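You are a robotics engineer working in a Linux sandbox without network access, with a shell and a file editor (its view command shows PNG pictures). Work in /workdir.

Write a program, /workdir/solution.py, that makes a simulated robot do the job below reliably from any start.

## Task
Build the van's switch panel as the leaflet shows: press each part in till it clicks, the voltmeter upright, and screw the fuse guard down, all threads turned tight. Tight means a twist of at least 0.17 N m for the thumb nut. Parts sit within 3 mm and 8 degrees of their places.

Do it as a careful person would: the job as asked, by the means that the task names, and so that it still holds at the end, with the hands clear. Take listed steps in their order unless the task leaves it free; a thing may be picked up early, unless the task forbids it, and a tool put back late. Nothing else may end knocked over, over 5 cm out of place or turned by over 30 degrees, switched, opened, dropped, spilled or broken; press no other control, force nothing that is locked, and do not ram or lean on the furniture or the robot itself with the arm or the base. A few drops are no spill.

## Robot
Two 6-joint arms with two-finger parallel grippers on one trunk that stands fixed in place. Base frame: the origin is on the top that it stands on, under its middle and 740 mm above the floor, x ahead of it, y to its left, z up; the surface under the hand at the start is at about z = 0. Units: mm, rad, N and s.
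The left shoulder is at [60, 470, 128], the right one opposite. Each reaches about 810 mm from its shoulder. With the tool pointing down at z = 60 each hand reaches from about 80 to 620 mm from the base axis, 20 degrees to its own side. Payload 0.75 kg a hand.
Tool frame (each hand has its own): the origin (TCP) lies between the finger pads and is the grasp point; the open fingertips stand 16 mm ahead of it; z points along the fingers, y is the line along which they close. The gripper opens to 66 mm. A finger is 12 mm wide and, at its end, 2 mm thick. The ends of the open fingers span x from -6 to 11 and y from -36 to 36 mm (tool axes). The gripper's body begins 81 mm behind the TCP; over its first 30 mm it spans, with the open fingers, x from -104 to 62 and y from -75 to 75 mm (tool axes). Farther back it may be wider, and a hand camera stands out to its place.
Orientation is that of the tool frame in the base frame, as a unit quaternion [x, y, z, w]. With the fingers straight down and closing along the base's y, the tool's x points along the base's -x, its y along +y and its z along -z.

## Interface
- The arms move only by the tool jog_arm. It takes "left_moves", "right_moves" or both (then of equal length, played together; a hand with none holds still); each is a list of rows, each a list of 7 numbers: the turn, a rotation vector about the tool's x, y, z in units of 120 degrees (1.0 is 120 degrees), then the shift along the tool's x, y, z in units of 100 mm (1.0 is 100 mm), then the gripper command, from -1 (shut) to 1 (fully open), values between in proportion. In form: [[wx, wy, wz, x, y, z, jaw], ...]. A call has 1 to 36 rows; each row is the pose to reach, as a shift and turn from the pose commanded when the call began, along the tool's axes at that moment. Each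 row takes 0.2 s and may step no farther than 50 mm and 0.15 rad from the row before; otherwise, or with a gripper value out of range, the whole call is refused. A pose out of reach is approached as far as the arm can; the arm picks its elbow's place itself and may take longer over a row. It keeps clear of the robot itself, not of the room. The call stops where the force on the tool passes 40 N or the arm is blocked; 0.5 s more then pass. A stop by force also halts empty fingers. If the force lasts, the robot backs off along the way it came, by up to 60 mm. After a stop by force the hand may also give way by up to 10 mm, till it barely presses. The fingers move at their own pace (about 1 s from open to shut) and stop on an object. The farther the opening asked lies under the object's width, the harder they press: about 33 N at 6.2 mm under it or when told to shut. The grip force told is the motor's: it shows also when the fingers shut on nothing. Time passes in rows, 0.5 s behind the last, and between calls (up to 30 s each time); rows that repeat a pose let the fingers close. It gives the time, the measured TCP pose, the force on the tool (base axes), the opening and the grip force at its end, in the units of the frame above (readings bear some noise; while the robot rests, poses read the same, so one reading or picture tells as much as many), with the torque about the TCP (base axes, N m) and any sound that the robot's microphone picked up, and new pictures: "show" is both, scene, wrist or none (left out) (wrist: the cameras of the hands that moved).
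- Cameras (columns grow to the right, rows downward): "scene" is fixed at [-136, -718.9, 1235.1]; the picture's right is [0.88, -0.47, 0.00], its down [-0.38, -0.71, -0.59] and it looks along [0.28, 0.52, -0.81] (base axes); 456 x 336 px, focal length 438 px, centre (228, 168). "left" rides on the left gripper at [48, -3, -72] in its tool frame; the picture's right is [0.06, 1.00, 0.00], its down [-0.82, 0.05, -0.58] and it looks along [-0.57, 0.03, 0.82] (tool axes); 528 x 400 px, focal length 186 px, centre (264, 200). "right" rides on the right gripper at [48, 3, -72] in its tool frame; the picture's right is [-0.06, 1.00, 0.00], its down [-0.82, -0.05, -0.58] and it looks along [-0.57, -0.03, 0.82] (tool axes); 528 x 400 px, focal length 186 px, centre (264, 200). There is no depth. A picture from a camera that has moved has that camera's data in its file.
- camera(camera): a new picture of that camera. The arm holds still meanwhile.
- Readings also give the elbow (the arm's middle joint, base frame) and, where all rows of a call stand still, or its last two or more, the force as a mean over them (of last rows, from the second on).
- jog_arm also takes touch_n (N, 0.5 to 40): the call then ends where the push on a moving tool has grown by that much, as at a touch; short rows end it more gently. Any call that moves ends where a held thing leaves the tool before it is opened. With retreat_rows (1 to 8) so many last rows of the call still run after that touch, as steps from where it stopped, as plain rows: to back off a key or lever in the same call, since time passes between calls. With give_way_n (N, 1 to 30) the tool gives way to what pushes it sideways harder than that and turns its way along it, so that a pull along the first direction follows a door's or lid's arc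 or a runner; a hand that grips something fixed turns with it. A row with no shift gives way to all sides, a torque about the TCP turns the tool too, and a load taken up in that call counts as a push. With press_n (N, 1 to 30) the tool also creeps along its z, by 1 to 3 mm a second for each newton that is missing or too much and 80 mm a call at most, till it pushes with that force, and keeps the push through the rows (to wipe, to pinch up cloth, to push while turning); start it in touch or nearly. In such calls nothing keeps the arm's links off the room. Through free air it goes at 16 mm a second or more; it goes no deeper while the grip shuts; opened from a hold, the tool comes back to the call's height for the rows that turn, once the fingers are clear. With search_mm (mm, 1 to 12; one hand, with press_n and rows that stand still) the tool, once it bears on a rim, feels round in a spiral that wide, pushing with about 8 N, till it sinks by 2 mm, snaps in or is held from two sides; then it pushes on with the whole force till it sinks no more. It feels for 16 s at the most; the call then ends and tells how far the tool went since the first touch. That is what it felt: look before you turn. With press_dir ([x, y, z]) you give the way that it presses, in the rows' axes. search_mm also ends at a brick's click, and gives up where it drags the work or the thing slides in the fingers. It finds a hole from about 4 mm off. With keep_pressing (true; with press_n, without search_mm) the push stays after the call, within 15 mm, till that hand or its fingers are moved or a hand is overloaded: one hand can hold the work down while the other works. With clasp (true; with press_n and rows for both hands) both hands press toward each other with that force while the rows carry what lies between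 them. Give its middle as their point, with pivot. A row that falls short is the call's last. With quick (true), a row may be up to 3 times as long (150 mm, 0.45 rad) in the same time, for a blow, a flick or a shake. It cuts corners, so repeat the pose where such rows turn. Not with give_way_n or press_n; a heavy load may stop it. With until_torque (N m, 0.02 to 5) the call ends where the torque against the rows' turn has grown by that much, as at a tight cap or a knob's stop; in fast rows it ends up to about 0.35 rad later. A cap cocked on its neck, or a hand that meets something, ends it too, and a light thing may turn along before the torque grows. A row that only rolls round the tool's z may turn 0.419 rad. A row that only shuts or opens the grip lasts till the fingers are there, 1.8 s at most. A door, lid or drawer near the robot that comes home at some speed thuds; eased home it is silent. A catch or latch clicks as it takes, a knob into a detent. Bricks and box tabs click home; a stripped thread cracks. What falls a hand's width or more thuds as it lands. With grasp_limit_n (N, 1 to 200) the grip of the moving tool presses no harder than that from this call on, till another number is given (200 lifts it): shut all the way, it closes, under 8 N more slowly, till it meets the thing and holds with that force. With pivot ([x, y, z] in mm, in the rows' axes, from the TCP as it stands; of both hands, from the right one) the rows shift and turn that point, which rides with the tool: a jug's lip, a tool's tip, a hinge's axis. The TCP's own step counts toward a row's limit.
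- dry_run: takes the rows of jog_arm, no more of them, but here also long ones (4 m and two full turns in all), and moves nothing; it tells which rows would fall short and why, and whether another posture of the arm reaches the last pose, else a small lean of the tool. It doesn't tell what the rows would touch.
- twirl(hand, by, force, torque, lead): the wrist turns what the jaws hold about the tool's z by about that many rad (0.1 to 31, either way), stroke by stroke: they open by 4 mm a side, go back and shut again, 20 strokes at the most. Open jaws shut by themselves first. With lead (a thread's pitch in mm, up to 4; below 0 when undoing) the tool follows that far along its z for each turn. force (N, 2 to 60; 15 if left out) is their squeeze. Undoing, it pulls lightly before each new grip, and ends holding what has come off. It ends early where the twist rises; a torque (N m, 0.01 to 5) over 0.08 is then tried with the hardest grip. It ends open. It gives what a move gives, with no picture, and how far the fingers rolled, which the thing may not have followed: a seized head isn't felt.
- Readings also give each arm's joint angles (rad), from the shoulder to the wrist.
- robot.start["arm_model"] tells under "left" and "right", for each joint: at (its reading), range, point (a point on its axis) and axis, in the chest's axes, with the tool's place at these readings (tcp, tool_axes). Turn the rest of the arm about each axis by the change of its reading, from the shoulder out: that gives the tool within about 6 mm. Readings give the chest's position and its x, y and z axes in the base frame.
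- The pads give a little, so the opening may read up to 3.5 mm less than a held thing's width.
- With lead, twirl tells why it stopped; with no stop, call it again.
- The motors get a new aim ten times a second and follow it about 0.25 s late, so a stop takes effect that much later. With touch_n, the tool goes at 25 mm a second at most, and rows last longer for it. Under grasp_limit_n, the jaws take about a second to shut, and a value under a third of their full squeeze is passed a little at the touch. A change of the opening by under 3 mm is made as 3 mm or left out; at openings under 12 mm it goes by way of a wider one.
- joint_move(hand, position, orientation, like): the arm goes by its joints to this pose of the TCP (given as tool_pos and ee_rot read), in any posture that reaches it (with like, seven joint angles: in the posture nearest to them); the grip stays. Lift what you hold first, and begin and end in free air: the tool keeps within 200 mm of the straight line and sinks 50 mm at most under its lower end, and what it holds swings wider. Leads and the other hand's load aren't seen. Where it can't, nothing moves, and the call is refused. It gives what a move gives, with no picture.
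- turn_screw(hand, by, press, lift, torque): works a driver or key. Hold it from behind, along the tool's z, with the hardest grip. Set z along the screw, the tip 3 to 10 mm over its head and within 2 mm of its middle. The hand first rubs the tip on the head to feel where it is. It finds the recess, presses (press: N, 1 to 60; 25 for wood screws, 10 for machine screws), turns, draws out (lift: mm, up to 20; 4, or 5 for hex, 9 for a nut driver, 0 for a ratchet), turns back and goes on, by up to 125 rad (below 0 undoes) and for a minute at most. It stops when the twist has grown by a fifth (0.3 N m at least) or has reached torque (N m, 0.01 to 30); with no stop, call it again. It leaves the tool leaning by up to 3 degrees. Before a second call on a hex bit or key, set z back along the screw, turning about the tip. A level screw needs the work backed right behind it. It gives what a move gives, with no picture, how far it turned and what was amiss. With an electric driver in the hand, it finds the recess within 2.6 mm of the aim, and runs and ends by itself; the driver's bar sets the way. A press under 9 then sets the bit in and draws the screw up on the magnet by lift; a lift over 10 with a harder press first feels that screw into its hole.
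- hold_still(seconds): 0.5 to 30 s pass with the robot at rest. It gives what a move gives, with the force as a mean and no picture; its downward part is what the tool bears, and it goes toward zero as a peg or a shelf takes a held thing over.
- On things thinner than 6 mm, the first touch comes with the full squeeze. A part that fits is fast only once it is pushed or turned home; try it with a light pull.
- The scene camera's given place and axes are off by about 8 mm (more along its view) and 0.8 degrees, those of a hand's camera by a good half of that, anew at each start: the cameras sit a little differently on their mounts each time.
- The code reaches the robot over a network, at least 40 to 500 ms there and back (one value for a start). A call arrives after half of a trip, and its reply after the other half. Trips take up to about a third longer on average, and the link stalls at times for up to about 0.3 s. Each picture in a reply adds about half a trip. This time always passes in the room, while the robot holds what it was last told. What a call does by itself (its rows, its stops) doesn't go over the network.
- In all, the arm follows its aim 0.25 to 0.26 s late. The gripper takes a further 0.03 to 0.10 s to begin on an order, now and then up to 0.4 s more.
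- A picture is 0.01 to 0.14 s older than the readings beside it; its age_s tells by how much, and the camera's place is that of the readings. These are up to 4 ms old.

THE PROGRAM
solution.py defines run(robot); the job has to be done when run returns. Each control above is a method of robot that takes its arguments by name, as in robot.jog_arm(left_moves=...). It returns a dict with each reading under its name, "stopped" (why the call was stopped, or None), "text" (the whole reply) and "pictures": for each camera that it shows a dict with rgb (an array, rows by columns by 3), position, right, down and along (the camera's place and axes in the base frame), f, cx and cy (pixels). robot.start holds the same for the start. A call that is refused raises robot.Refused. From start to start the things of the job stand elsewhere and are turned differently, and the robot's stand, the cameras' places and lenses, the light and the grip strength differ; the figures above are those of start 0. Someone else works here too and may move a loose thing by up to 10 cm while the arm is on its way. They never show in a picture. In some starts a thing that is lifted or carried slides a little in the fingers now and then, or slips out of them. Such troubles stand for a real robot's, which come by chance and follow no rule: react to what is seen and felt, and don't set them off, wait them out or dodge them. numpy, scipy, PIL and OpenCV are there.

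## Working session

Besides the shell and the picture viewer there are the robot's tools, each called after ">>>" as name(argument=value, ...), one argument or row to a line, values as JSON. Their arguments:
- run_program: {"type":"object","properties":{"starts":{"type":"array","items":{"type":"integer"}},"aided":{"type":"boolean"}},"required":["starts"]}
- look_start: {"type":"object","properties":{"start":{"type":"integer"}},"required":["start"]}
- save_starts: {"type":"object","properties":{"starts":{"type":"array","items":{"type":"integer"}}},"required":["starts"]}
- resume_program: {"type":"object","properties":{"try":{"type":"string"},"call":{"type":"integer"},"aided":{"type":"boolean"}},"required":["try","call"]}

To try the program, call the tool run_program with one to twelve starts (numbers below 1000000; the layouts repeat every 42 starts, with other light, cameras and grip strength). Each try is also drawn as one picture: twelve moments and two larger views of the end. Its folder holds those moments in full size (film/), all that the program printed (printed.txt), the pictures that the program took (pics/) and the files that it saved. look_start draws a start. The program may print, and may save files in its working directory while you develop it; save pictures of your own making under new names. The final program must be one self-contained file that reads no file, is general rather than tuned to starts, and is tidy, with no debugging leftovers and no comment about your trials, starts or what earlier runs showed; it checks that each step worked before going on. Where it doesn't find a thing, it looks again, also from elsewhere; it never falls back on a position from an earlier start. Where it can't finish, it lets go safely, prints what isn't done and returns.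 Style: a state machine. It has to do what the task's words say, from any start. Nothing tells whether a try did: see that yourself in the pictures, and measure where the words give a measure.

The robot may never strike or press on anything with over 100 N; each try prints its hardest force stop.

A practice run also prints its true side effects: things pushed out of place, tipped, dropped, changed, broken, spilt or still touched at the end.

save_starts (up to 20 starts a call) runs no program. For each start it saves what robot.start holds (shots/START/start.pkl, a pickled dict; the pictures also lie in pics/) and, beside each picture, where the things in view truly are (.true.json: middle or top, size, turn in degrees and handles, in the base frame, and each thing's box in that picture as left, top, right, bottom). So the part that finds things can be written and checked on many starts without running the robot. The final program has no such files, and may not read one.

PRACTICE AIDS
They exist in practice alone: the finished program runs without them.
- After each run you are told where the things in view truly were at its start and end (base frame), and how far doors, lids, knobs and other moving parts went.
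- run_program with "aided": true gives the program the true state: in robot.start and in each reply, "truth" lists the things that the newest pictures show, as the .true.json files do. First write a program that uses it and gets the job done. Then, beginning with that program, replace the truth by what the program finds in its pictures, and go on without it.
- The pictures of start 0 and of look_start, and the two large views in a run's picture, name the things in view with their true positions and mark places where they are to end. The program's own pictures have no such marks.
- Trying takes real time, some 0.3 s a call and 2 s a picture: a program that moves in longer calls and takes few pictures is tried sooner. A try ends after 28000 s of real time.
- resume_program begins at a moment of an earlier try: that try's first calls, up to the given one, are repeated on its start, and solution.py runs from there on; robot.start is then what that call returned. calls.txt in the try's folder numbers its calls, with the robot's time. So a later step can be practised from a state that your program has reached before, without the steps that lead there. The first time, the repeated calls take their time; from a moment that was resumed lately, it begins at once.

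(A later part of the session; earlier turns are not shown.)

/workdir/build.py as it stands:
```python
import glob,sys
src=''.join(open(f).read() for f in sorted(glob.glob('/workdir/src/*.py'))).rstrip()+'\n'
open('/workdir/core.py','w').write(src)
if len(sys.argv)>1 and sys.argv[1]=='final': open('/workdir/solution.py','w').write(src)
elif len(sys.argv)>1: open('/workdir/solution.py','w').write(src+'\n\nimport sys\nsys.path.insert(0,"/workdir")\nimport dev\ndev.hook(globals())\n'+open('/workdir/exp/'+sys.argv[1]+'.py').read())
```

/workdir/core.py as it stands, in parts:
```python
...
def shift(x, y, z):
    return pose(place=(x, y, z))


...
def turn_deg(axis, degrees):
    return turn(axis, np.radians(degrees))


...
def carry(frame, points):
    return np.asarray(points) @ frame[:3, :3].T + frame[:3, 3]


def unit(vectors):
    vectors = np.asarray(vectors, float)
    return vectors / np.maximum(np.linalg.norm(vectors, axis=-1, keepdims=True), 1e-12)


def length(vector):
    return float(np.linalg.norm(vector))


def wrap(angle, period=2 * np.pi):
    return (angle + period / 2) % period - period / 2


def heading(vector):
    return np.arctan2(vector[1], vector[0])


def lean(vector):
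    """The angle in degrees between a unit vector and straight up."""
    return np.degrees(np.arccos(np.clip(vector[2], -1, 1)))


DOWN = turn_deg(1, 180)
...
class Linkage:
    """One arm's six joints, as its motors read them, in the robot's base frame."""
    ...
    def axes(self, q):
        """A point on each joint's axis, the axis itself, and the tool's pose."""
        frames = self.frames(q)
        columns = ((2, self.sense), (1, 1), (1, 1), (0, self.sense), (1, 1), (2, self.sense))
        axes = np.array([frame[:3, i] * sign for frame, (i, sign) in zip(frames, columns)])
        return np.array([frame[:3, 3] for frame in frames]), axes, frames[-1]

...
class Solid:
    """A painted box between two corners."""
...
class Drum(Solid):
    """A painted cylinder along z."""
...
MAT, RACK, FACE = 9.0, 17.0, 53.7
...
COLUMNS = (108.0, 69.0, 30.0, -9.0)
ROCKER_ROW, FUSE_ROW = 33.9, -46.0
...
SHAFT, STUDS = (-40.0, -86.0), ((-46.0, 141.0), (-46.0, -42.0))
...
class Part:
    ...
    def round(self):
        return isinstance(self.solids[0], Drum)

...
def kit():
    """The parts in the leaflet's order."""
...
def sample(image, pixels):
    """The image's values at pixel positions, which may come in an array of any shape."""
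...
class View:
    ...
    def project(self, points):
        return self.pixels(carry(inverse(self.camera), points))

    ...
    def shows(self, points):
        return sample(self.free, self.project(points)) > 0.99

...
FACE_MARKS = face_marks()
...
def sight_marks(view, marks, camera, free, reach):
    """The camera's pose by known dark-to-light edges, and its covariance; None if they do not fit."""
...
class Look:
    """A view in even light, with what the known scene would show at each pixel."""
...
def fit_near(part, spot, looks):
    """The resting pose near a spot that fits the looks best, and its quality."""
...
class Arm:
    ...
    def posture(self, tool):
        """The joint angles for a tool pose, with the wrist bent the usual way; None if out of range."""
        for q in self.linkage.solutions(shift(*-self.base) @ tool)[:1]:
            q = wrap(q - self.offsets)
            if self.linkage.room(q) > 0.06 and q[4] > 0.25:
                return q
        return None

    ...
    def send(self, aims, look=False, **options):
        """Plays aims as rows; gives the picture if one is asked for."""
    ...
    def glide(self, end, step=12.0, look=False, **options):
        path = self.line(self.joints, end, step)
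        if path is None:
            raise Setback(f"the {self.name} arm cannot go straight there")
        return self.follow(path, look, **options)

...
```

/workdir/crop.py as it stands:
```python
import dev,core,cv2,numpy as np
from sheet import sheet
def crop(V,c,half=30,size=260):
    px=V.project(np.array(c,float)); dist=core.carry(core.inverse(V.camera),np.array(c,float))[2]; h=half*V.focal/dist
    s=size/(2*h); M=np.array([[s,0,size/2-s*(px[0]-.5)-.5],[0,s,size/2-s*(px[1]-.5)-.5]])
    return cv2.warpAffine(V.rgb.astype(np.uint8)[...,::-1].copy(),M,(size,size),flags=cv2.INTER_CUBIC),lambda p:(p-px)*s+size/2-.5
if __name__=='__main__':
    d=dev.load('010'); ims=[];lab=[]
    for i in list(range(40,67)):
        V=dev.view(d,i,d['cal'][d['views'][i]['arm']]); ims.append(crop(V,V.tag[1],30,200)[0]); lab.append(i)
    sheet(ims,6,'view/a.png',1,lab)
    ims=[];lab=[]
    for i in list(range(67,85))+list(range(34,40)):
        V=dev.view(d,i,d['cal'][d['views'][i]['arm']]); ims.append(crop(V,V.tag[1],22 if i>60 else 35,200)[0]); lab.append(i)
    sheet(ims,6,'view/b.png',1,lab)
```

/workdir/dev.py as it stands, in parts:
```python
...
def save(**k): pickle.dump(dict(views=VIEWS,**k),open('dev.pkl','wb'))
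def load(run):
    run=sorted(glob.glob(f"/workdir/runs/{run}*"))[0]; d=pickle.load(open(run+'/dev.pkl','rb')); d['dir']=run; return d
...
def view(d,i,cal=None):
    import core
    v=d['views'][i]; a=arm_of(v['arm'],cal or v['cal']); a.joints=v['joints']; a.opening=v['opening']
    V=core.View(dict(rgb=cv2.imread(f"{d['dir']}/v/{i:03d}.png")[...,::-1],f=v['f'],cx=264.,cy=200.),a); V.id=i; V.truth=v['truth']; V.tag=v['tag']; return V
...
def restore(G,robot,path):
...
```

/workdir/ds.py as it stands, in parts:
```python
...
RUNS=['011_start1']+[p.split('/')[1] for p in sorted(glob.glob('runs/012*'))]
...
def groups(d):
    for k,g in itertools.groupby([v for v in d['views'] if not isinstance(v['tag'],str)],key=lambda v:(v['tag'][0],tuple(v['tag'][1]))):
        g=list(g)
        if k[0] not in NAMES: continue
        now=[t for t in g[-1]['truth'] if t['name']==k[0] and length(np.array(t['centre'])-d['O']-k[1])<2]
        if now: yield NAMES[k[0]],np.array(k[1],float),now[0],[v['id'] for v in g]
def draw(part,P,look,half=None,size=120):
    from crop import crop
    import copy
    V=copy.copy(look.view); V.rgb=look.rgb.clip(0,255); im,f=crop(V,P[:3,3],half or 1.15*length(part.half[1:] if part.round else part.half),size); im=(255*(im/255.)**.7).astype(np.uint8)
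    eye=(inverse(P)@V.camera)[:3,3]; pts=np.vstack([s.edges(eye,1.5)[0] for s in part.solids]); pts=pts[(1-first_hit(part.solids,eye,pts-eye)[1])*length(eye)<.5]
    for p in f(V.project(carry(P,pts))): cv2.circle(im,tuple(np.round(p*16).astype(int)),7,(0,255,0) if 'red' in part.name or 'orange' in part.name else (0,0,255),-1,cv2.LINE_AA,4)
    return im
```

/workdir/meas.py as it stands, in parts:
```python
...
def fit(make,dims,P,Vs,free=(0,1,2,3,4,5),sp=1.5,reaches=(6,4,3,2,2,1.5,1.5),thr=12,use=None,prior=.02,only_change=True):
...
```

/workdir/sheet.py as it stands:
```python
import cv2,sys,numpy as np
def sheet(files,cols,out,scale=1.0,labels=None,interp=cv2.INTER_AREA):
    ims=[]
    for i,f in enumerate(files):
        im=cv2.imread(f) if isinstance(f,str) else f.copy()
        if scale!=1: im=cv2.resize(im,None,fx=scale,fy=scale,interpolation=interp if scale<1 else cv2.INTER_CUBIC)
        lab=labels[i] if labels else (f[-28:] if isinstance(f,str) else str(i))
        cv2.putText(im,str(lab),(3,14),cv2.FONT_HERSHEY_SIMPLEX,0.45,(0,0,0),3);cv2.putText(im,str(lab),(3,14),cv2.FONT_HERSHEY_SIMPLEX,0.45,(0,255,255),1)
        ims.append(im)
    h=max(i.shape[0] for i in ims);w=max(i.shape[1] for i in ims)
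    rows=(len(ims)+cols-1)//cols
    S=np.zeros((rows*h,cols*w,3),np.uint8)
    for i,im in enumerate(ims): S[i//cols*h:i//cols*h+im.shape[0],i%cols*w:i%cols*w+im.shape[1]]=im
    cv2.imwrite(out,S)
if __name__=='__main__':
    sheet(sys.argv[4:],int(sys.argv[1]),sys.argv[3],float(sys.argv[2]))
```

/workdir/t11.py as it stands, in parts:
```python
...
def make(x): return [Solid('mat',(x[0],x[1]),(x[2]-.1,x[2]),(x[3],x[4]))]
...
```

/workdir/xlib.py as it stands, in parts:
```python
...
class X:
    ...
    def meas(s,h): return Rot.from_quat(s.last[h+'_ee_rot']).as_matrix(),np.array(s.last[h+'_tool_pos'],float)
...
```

```bash
cd /workdir && cat runs/019_start2/log.txt; cat > vs.py <<'E'
import cv2,glob,sys
from sheet import sheet
r=sorted(glob.glob('runs/'+sys.argv[1]+'*'))[0]; f=sorted(glob.glob(r+'/v/*.png')); ids=eval(sys.argv[2]) if len(sys.argv)>2 else range(len(f)); ids=[i for i in ids if i<len(f)]
full=len(sys.argv)>3
sheet([cv2.imread(f[i]) if full else cv2.imread(f[i])[50:270,134:394] for i in ids],4 if full else 6,'view/a.png',.7 if full else 1,[str(i) for i in ids])
E
python3 vs.py 019
```

```text
open 267.7 None {} [36.22 23.87 58.26] [-1.6  0.1  2.8] [([373.0, 10.0, 62.0], 89.0, 3)]
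back 269.9 None {} [40.15 45.46 80.24] [ 1.4 -2.1 -0.8] [([373.0, 10.0, 62.0], 89.0, 3)]
reset 271.0 None {} [35.89 50.27 76.7 ] [ 0.2  0.  -3. ] [([373.0, 10.0, 62.0], 89.0, 3)]
above 283.6 None {} [33.31 29.22 97.  ] [ 2.8 -4.2  0.8] [([373.0, 10.0, 62.0], 89.0, 3)]
near 289.6 None {} [33.11 29.8  82.87] [-1.1  1.9 -0.2] [([373.0, 10.0, 62.0], 89.0, 3)]
MARK near call 11
{'press_n': 5} 292.3 None {} [35.18 26.61 77.34] [ 0.8 -1.5  6. ] [([374.0, 9.0, 60.0], 90.0, 3)]
{'press_n': 10} 294.7 None {} [36.56 26.32 72.61] [ 1.1  0.2 10.3] [([374.0, 9.0, 55.0], 90.0, 2)]
{'press_n': 20} 297.1 None {} [37.25 26.11 71.92] [-4.   6.5 19.1] [([375.0, 9.0, 55.0], 90.0, 3)]
{'press_n': 30} 299.5 None {} [38.13 24.84 70.82] [-5.7 10.7 30.4] [([375.0, 9.0, 54.0], 90.0, 4)]
up 302.0 None {} [36.09 22.32 85.81] [-1.3  4.  -0.3] [([374.0, 9.0, 53.0], 90.0, 1)]
```

View /workdir/view/a.png

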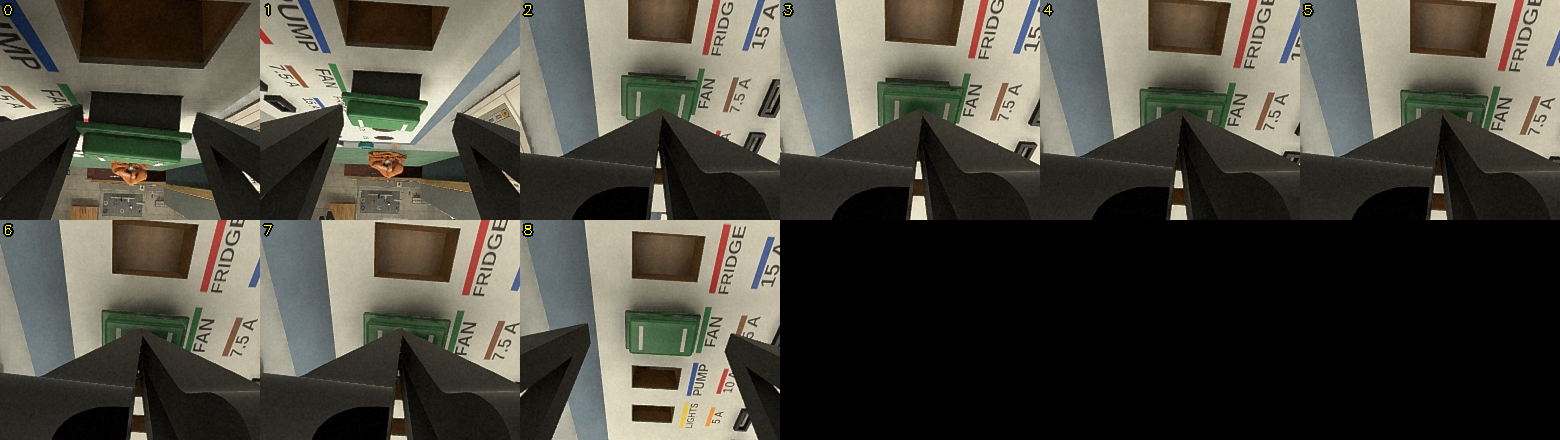

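```bash
cd /workdir && export OMP_NUM_THREADS=1
cat > exp/p2.py <<'E'
log=dev.log
def run(robot):
    robot=dev.Rec(robot); arms,bench,X=dev.restore(globals(),robot,'019*/mark_near.pkl'); arm=arms[0]; seat=X['seat']; part=bench.parts[2]; rec=[]
    def tr(): return [(t['centre'],t['yaw'],t['tilt']) for t in dev.STATE['truth'] if t['name']=='rocker module' and t['centre'][2]>40]
    def brief(k): 
        r=arm.reply; log(k,round(r['t'],1),r['stopped'],{k:v for k,v in r.items() if not k.startswith(('left','right','chest')) and k not in('text','t','truth','pictures','stopped')},carry(arm.tool,(3,0,16)),arm.force,r['left_moment'],tr())
        rec.append((arm.aim,arm.joints,np.r_[arm.force,r['left_moment']]))
    K=np.array([250,360,400,72,95,30.]); T=shift(*seat[:2,3],FACE+19)@turn_deg(2,90)@DOWN@shift(-3,0,-16)
    arm.glide(T,3,True); brief('touch'); q=arm.posture(T); base=arm.aim
    pts,ax,tool=arm.linkage.axes(q+arm.offsets); J=np.cross(ax,carry(tool,(3,0,16))-pts)/1000; rng=np.random.default_rng(0)
    try:
        for f in(5,10,14,18,22,26,30,34,38,42,46):
            aim=base+J@[0,0,-f]/K; arm.send([(aim+arm.aim)/2,aim],True); brief(f)
        for i in range(10):
            aim=base+(J@[*rng.normal(size=2)*5,-30])/K+rng.normal(size=6)*.006; arm.send([(aim+arm.aim)/2,aim]); brief('r')
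    except Setback as e: brief(e); log(arm.reply['text'][-400:])
    arm.send([base]); arm.jaw=1; arm.glide(shift(0,0,40)@arm.tool,8,True); brief('up'); dev.save(rec=rec)
E
python3 build.py p2
```

```text
(no output)
```

>>> resume_program(
  try="019_start2",
  call=83,
  aided=true,
)

```text
start 2: the program ran to its end; ended at 320 s after 24 calls; force stops 0; side effects: none; picture: runs/020_start2/film.png
truly, at the start (base frame, mm): fuse guard middle [405.0, -330.0, 18.0], turned -88.0 degrees; rocker module middle [206.0, -40.0, 21.0], turned 111.0 degrees; rocker module middle [195.0, 183.0, 20.0], turned -168.0 degrees; rocker module middle [303.0, 280.0, 21.0], turned -175.0 degrees; rocker module middle [255.0, 424.0, 17.0], turned 101.0 degrees; blade fuse middle [467.0, 233.0, 12.0], turned -54.0 degrees; blade fuse middle [395.0, 378.0, 12.0], turned 118.0 degrees; blade fuse middle [381.0, 278.0, 12.0], turned -102.0 degrees; blade fuse middle [400.0, 207.0, 12.0], turned -24.0 degrees; voltmeter middle [267.0, -303.0, 26.0], turned -16.0 degrees; charging module middle [333.0, -322.0, 26.0], turned 10.0 degrees; outlet module middle [193.0, -298.0, 26.0], turned 95.0 degrees; dimmer knob middle [238.0, -226.0, 17.0], turned 5.0 degrees; thumb nut middle [225.0, -166.0, 16.0], turned -131.0 degrees; thumb nut middle [198.0, -115.0, 16.0], turned -90.0 degrees; switch console middle [340.0, -20.0, 45.0], turned -90.0 degrees
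truly, at the end (base frame, mm): fuse guard middle [405.0, -330.0, 18.0], turned -88.0 degrees; rocker module middle [206.0, -39.0, 21.0], turned 111.0 degrees; rocker module middle [195.0, 184.0, 20.0], turned -168.0 degrees; rocker module middle [374.0, 10.0, 48.0], turned 90.0 degrees; rocker module middle [255.0, 424.0, 17.0], turned 102.0 degrees; blade fuse middle [467.0, 233.0, 12.0], turned -54.0 degrees; blade fuse middle [395.0, 378.0, 12.0], turned 118.0 degrees; blade fuse middle [381.0, 278.0, 12.0], turned -102.0 degrees; blade fuse middle [400.0, 207.0, 12.0], turned -24.0 degrees; voltmeter middle [267.0, -303.0, 26.0], turned -16.0 degrees; charging module middle [333.0, -322.0, 26.0], turned 10.0 degrees; outlet module middle [193.0, -298.0, 26.0], turned 95.0 degrees; dimmer knob middle [238.0, -226.0, 17.0], turned 5.0 degrees; thumb nut middle [225.0, -166.0, 16.0], turned -131.0 degrees; thumb nut middle [198.0, -115.0, 16.0], turned -90.0 degrees; switch console middle [340.0, -20.0, 45.0], turned -90.0 degrees
```

```bash
cd /workdir && cat runs/020_start2/log.txt; cat > t14.py <<'E'
import pickle,numpy as np,dev
from core import *
rec=pickle.load(open('runs/020_start2/dev.pkl','rb'))['rec'][:-1]; st=pickle.load(open('runs/013_start2/mark_survey.pkl','rb'))['start']; L=Linkage('left',st)
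X=[];Y=[]
for a,q,w in rec:
    pts,ax,tool=L.axes(q); X.append(a-q); Y.append(-(np.cross(ax,tool[:3,3]-pts)/1000@w[:3]+ax@w[3:]))
X,Y=np.array(X),np.array(Y)
for j in range(6): p=np.polyfit(X[:,j],Y[:,j],1); print(j,p,np.std(Y[:,j]-np.polyval(p,X[:,j])).round(3),np.ptp(Y[:,j]).round(2))
E
python3 t14.py
```

```text
touch 291.9 None {} [35.51 29.91 76.84] [-0.8 -0.7  4.7] [0.01, 0.03, -0.04] [([374.0, 10.0, 59.0], 89.0, 1)]
5 293.1 None {} [35.92 30.34 74.18] [ 0.7 -1.4  6. ] [-0.03, 0.05, -0.05] [([375.0, 10.0, 57.0], 90.0, 3)]
10 294.3 None {} [36.   30.66 73.07] [ 0.5 -2.5  8.8] [-0.04, 0.03, -0.03] [([374.0, 10.0, 56.0], 90.0, 2)]
14 295.6 None {} [35.81 30.47 72.26] [ 0.7 -1.8  9.8] [-0.07, 0.03, -0.04] [([374.0, 10.0, 55.0], 90.0, 3)]
18 296.8 None {} [35.79 30.4  71.79] [ 0.7 -1.9 13.9] [-0.07, 0.03, 0.0] [([374.0, 10.0, 54.0], 90.0, 3)]
22 298.0 None {} [35.52 30.25 70.48] [ 1.4 -1.3 14.3] [-0.03, -0.03, 0.03] [([374.0, 10.0, 53.0], 90.0, 2)]
26 299.3 None {'heard': 'snap'} [34.62 30.11 65.95] [ 0.4  0.7 15.3] [-0.15, -0.03, -0.02] [([374.0, 10.0, 49.0], 90.0, 0)]
30 300.5 None {} [34.47 29.96 65.11] [ 1.3 -1.4 18.7] [-0.2, 0.02, -0.09] [([374.0, 10.0, 48.0], 90.0, 0)]
34 301.7 None {} [34.55 29.97 65.1 ] [ 2.  -3.9 21.6] [-0.16, 0.04, 0.0] [([374.0, 10.0, 48.0], 90.0, 0)]
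38 302.9 None {} [34.55 29.97 65.1 ] [ 2.6 -3.8 23.6] [-0.13, 0.01, 0.02] [([374.0, 10.0, 48.0], 90.0, 0)]
42 304.3 None {} [34.46 29.93 64.99] [ 2.4 -4.5 24.8] [-0.08, -0.12, 0.05] [([374.0, 10.0, 48.0], 90.0, 0)]
46 305.5 None {} [34.47 30.02 64.99] [ 1.2 -1.4 26. ] [-0.07, -0.07, -0.01] [([374.0, 10.0, 48.0], 90.0, 0)]
r 306.7 None {} [34.45 30.05 65.11] [ 3.6 -5.1 16.9] [-0.08, -0.07, 0.01] [([374.0, 10.0, 48.0], 90.0, 0)]
r 307.8 None {} [34.42 30.04 65.2 ] [-2.1  7.  16.4] [0.07, -0.04, 0.01] [([374.0, 10.0, 48.0], 90.0, 0)]
r 308.9 None {} [34.39 29.94 65.19] [ 4.6 -2.4 19.1] [0.09, -0.07, -0.06] [([374.0, 10.0, 48.0], 90.0, 0)]
r 310.1 None {} [34.43 30.04 65.2 ] [-1.5 -3.1 16.3] [-0.05, 0.09, 0.02] [([374.0, 10.0, 48.0], 90.0, 0)]
r 311.1 None {} [34.37 30.14 65.11] [ 1.6 -4.2 15.3] [-0.28, -0.07, -0.08] [([374.0, 10.0, 48.0], 90.0, 0)]
r 312.3 None {} [34.19 30.03 65.08] [ 6.8 -9.1 16.9] [-0.39, -0.19, 0.04] [([374.0, 10.0, 48.0], 90.0, 0)]
r 313.4 None {} [34.36 30.39 65.24] [-2.8 -4.7 17.5] [-0.15, 0.07, 0.0] [([374.0, 10.0, 48.0], 90.0, 0)]
r 314.5 None {} [34.33 30.31 65.25] [ 0.5 -5.4 14.5] [-0.27, -0.12, 0.12] [([374.0, 10.0, 48.0], 90.0, 0)]
r 315.6 None {} [34.32 30.32 65.1 ] [-0.3  0.1 18.9] [-0.17, -0.03, 0.01] [([374.0, 10.0, 48.0], 90.0, 0)]
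r 316.7 None {} [34.27 30.22 65.24] [-0.2  1.5 16.1] [-0.01, 0.05, -0.12] [([374.0, 10.0, 48.0], 90.0, 0)]
up 320.0 None {} [ 34.61  29.87 108.08] [-2.9  4.3 -0.3] [-0.04, 0.01, -0.02] [([374.0, 10.0, 48.0], 90.0, 0)]
0 [89.67 -0.14] 0.324 4.06
1 [211.45   5.09] 0.938 12.03
2 [209.89   2.72] 1.336 7.34
3 [48.27 -0.11] 0.145 1.63
4 [63.4   0.12] 0.343 4.11
5 [ 7.87 -0.01] 0.039 0.23
```

```bash
cd /workdir && export OMP_NUM_THREADS=1
cat > t12.py <<'E'
from ds import *
from sheet import sheet
from crop import crop
import meas
Vs=[]
for r in RUNS[:4]:
    d=load(r); Vs+=[dev.view(d,v['id'],d['cal'][v['arm']]) for v in d['views'] if v['tag']=='cal']
for V in Vs:
    f=sight_marks(V,FACE_MARKS,V.camera,V.free,4)
    if f: V.camera=f[0]
ims=[]
for c,h in(((*SHAFT,FACE+6),16),((FUSE_ROW,69,FACE+3),18),((*STUDS[0],FACE+12),20)):
    c=np.array(c); S=[V for V in Vs if V.shows(c+[[0,0,12],[0,0,-5]]).all()]; S.sort(key=lambda V:length(V.camera[:3,3]-c)-2.5*min(lean(unit(V.camera[:3,3]-c)),50))
    for V in S[:10:2]:
        im,f=crop(V,c,h,300); im=(255*(im/255.)**.7).astype(np.uint8)
        for z in range(0,31,5): cv2.circle(im,tuple(np.round(f(V.project(np.array([[c[0],c[1],FACE+z]])))[0]).astype(int)),1,(0,0,255),-1)
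        ims.append(im)
sheet(ims,5,'view/a.png',1)
E
python3 t12.py
```

```text
(no output)
```

View /workdir/view/a.png

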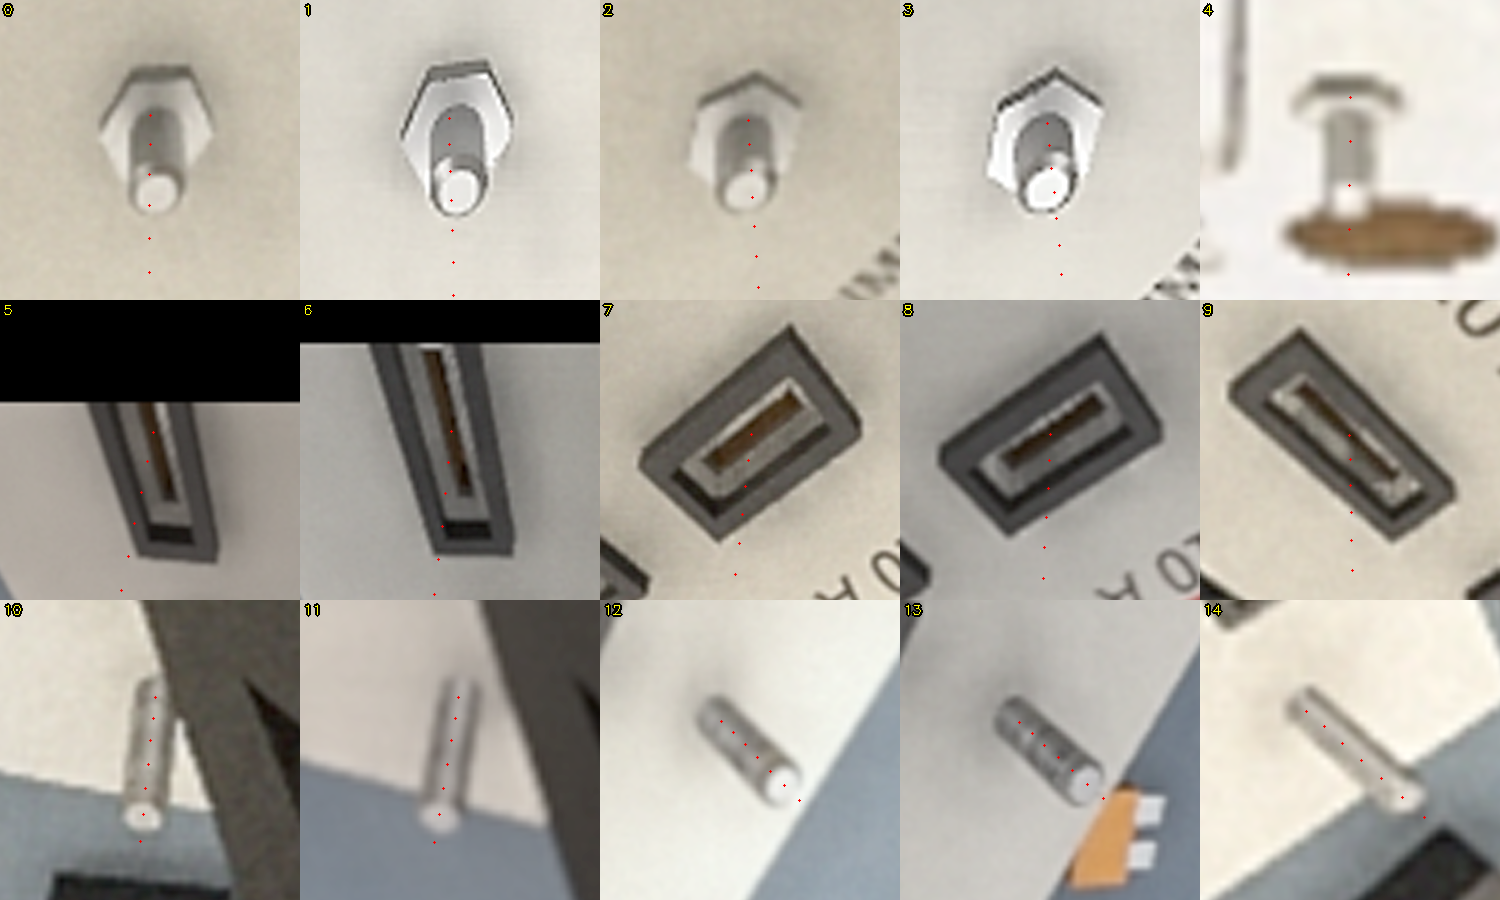

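```bash
cd /workdir && export OMP_NUM_THREADS=1 && cat > t12.py <<'E'
from ds import *
from sheet import sheet
import meas
Vs=[]
for r in RUNS[:7]:
    d=load(r); Vs+=[dev.view(d,v['id'],d['cal'][v['arm']]) for v in d['views'] if v['tag']=='cal']
ok=[]
for V in Vs:
    f=sight_marks(V,FACE_MARKS,V.camera,V.free,4)
    if f: V.camera=f[0]; ok.append(V)
ims=[]
def go(c,make,dims,h,use=None,oc=True):
    c=np.array([*c,FACE]); S=[V for V in ok if V.shows(c+[[0,0,25],[0,0,-5],[10,10,0],[-10,-10,0]]).all() and length(V.camera[:3,3]-c)<230]
    P,dm,m,n=meas.fit(make,dims,shift(*c),S,free=(3,4),sp=1,reaches=(2,2,1.5,1.5,1.5),use=use,only_change=oc,prior=.2); print(P[:3,3],dm,round(m,2),n,len(S))
    S.sort(key=lambda V:length(V.camera[:3,3]-c)); ims.extend(meas.draw(make(dm),P,S[1:14:7],h,200,1))
go(SHAFT,lambda x:[Drum('a',x[0],(1.5,x[1]))],[5.6,13],16)
for s in STUDS: go(s,lambda x:[Drum('a',x[0],(0,x[1]))],[5,25.5],26)
for y in COLUMNS: go((FUSE_ROW,y),lambda x:[Solid('a',x[:2],(0,x[2])),Solid('b',x[3:5],(x[2]-.1,x[2]+.02))],[11,25,3,5.6,20],18)
sheet(ims,7,'view/a.png',1)
E
python3 t12.py
```

```text
[-39.94 -85.2   53.7 ] [ 5.91 10.84] 0.24 1577 59
[-45.96 139.96  53.7 ] [ 5.85 25.79] 0.12 1567 28
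[-45.99 -41.06  53.7 ] [ 5.92 25.25] 0.14 4884 85
[-46.02 107.97  53.7 ] [11.16 24.89  3.36  6.56 20.16] 0.12 5448 42
[-46.    68.99  53.7 ] [11.13 24.92  3.34  6.58 20.42] 0.14 7884 63
[-45.99  29.98  53.7 ] [11.13 24.93  3.32  6.6  20.44] 0.14 11008 89
[-45.97  -9.03  53.7 ] [11.15 24.96  3.33  6.65 20.36] 0.13 9637 81
```

```bash
cd /workdir && export OMP_NUM_THREADS=1
cat > t12.py <<'E'
from ds import *
import meas
K=kit(); p=K[4]; g=K[12]
for r in RUNS:
    d=load(r)
    for name,c,t,ids in groups(d):
        if name=='voltmeter':
            looks=[Look(dev.view(d,i),d['scene']) for i in ids]; P,q=fit_near(p,c,looks); out=[]
            a=np.radians(np.arange(360)); rr=np.arange(4,11,.5); pts=carry(P,np.stack([np.outer(np.cos(a),rr),np.outer(np.sin(a),rr),np.full((360,len(rr)),16.7)],-1))
            for l in looks:
                if unit(l.view.camera[:3,3]-P[:3,3])@P[:3,2]<.4: continue
                s=sample(l.rgb,l.view.project(pts)); red=(s[...,0]-(s[...,1]+s[...,2])/2).mean(1); red-=np.median(red); k=red.argmax(); w=np.roll(red,15-k)[:31].clip(red[k]/2)-red[k]/2; k=k+(w@np.arange(-15,16))/w.sum()
                out.append((round(wrap(np.degrees(heading(P[:3,:3]@[np.cos(np.radians(k)),np.sin(np.radians(k)),0]))-t['yaw'],360),1),round(red.max())))
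            print(r,t['tilt'],out)
        if name=='guard' and t['tilt']==0 and r in RUNS[:6]:
            Vs=[dev.view(d,i) for i in ids]; make=lambda x:[Solid('a',x[:2],(8.9,9))]+[Drum('b',x[3],(8.9,9.02),(s*x[2],0)) for s in(-1,1)]
            P,dm,m,n=meas.fit(make,[205,26,91,6.4],shift(*c)@turn_deg(2,t['yaw']),Vs,sp=.7,thr=8,prior=.2); print('   guard',dm,round(m,2),n,P[:3,3]-c)
E
python3 t12.py
```

```text
   guard [204.61  26.27  90.25   6.65] 0.29 3459 [0.99 0.96 1.1 ]
011_start1 0 [(np.float64(-149.0), 30), (np.float64(-152.5), 23), (np.float64(-148.4), 29)]
   guard [204.89  26.12  90.35   6.74] 0.15 2739 [-0.38  0.67 -0.45]
012_start10 0 [(np.float64(-150.1), 39), (np.float64(-148.6), 42), (np.float64(-148.8), 25)]
   guard [204.81  26.12  90.47   6.86] 0.18 3277 [-1.13  0.15 -0.09]
012_start11 81 [(np.float64(-173.8), 21)]
012_start12 0 [(np.float64(-149.4), 46), (np.float64(-149.8), 31), (np.float64(-151.1), 28)]
   guard [205.03  25.97  90.44   6.86] 0.13 3438 [-0.06  0.19  0.72]
012_start2 0 [(np.float64(-150.0), 58), (np.float64(-151.4), 45), (np.float64(-151.2), 52)]
   guard [206.12  26.05  91.1    6.62] 0.17 2086 [-2.63 -1.2   0.44]
012_start3 81 []
012_start5 81 [(np.float64(-128.7), 35)]
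012_start7 0 [(np.float64(-150.0), 29), (np.float64(-148.8), 38), (np.float64(-149.1), 38)]
012_start9 0 [(np.float64(-150.6), 56), (np.float64(-150.8), 24), (np.float64(-148.0), 23)]
```

```bash
cd /workdir; wc -l src/*.py dev.py build.py exp/*.py
```

```text
  184 src/a_base.py
  227 src/b_kit.py
   73 src/c_scene.py
  203 src/d_view.py
  310 src/e_find.py
  129 src/e_survey.py
  237 src/f_arm.py
   78 src/g_look.py
  121 src/h_plan.py
   46 dev.py
    5 build.py
   14 exp/common.py
   23 exp/data.py
   25 exp/geo.py
   33 exp/p1.py
   17 exp/p2.py
    3 exp/s0.py
 1728 total
```

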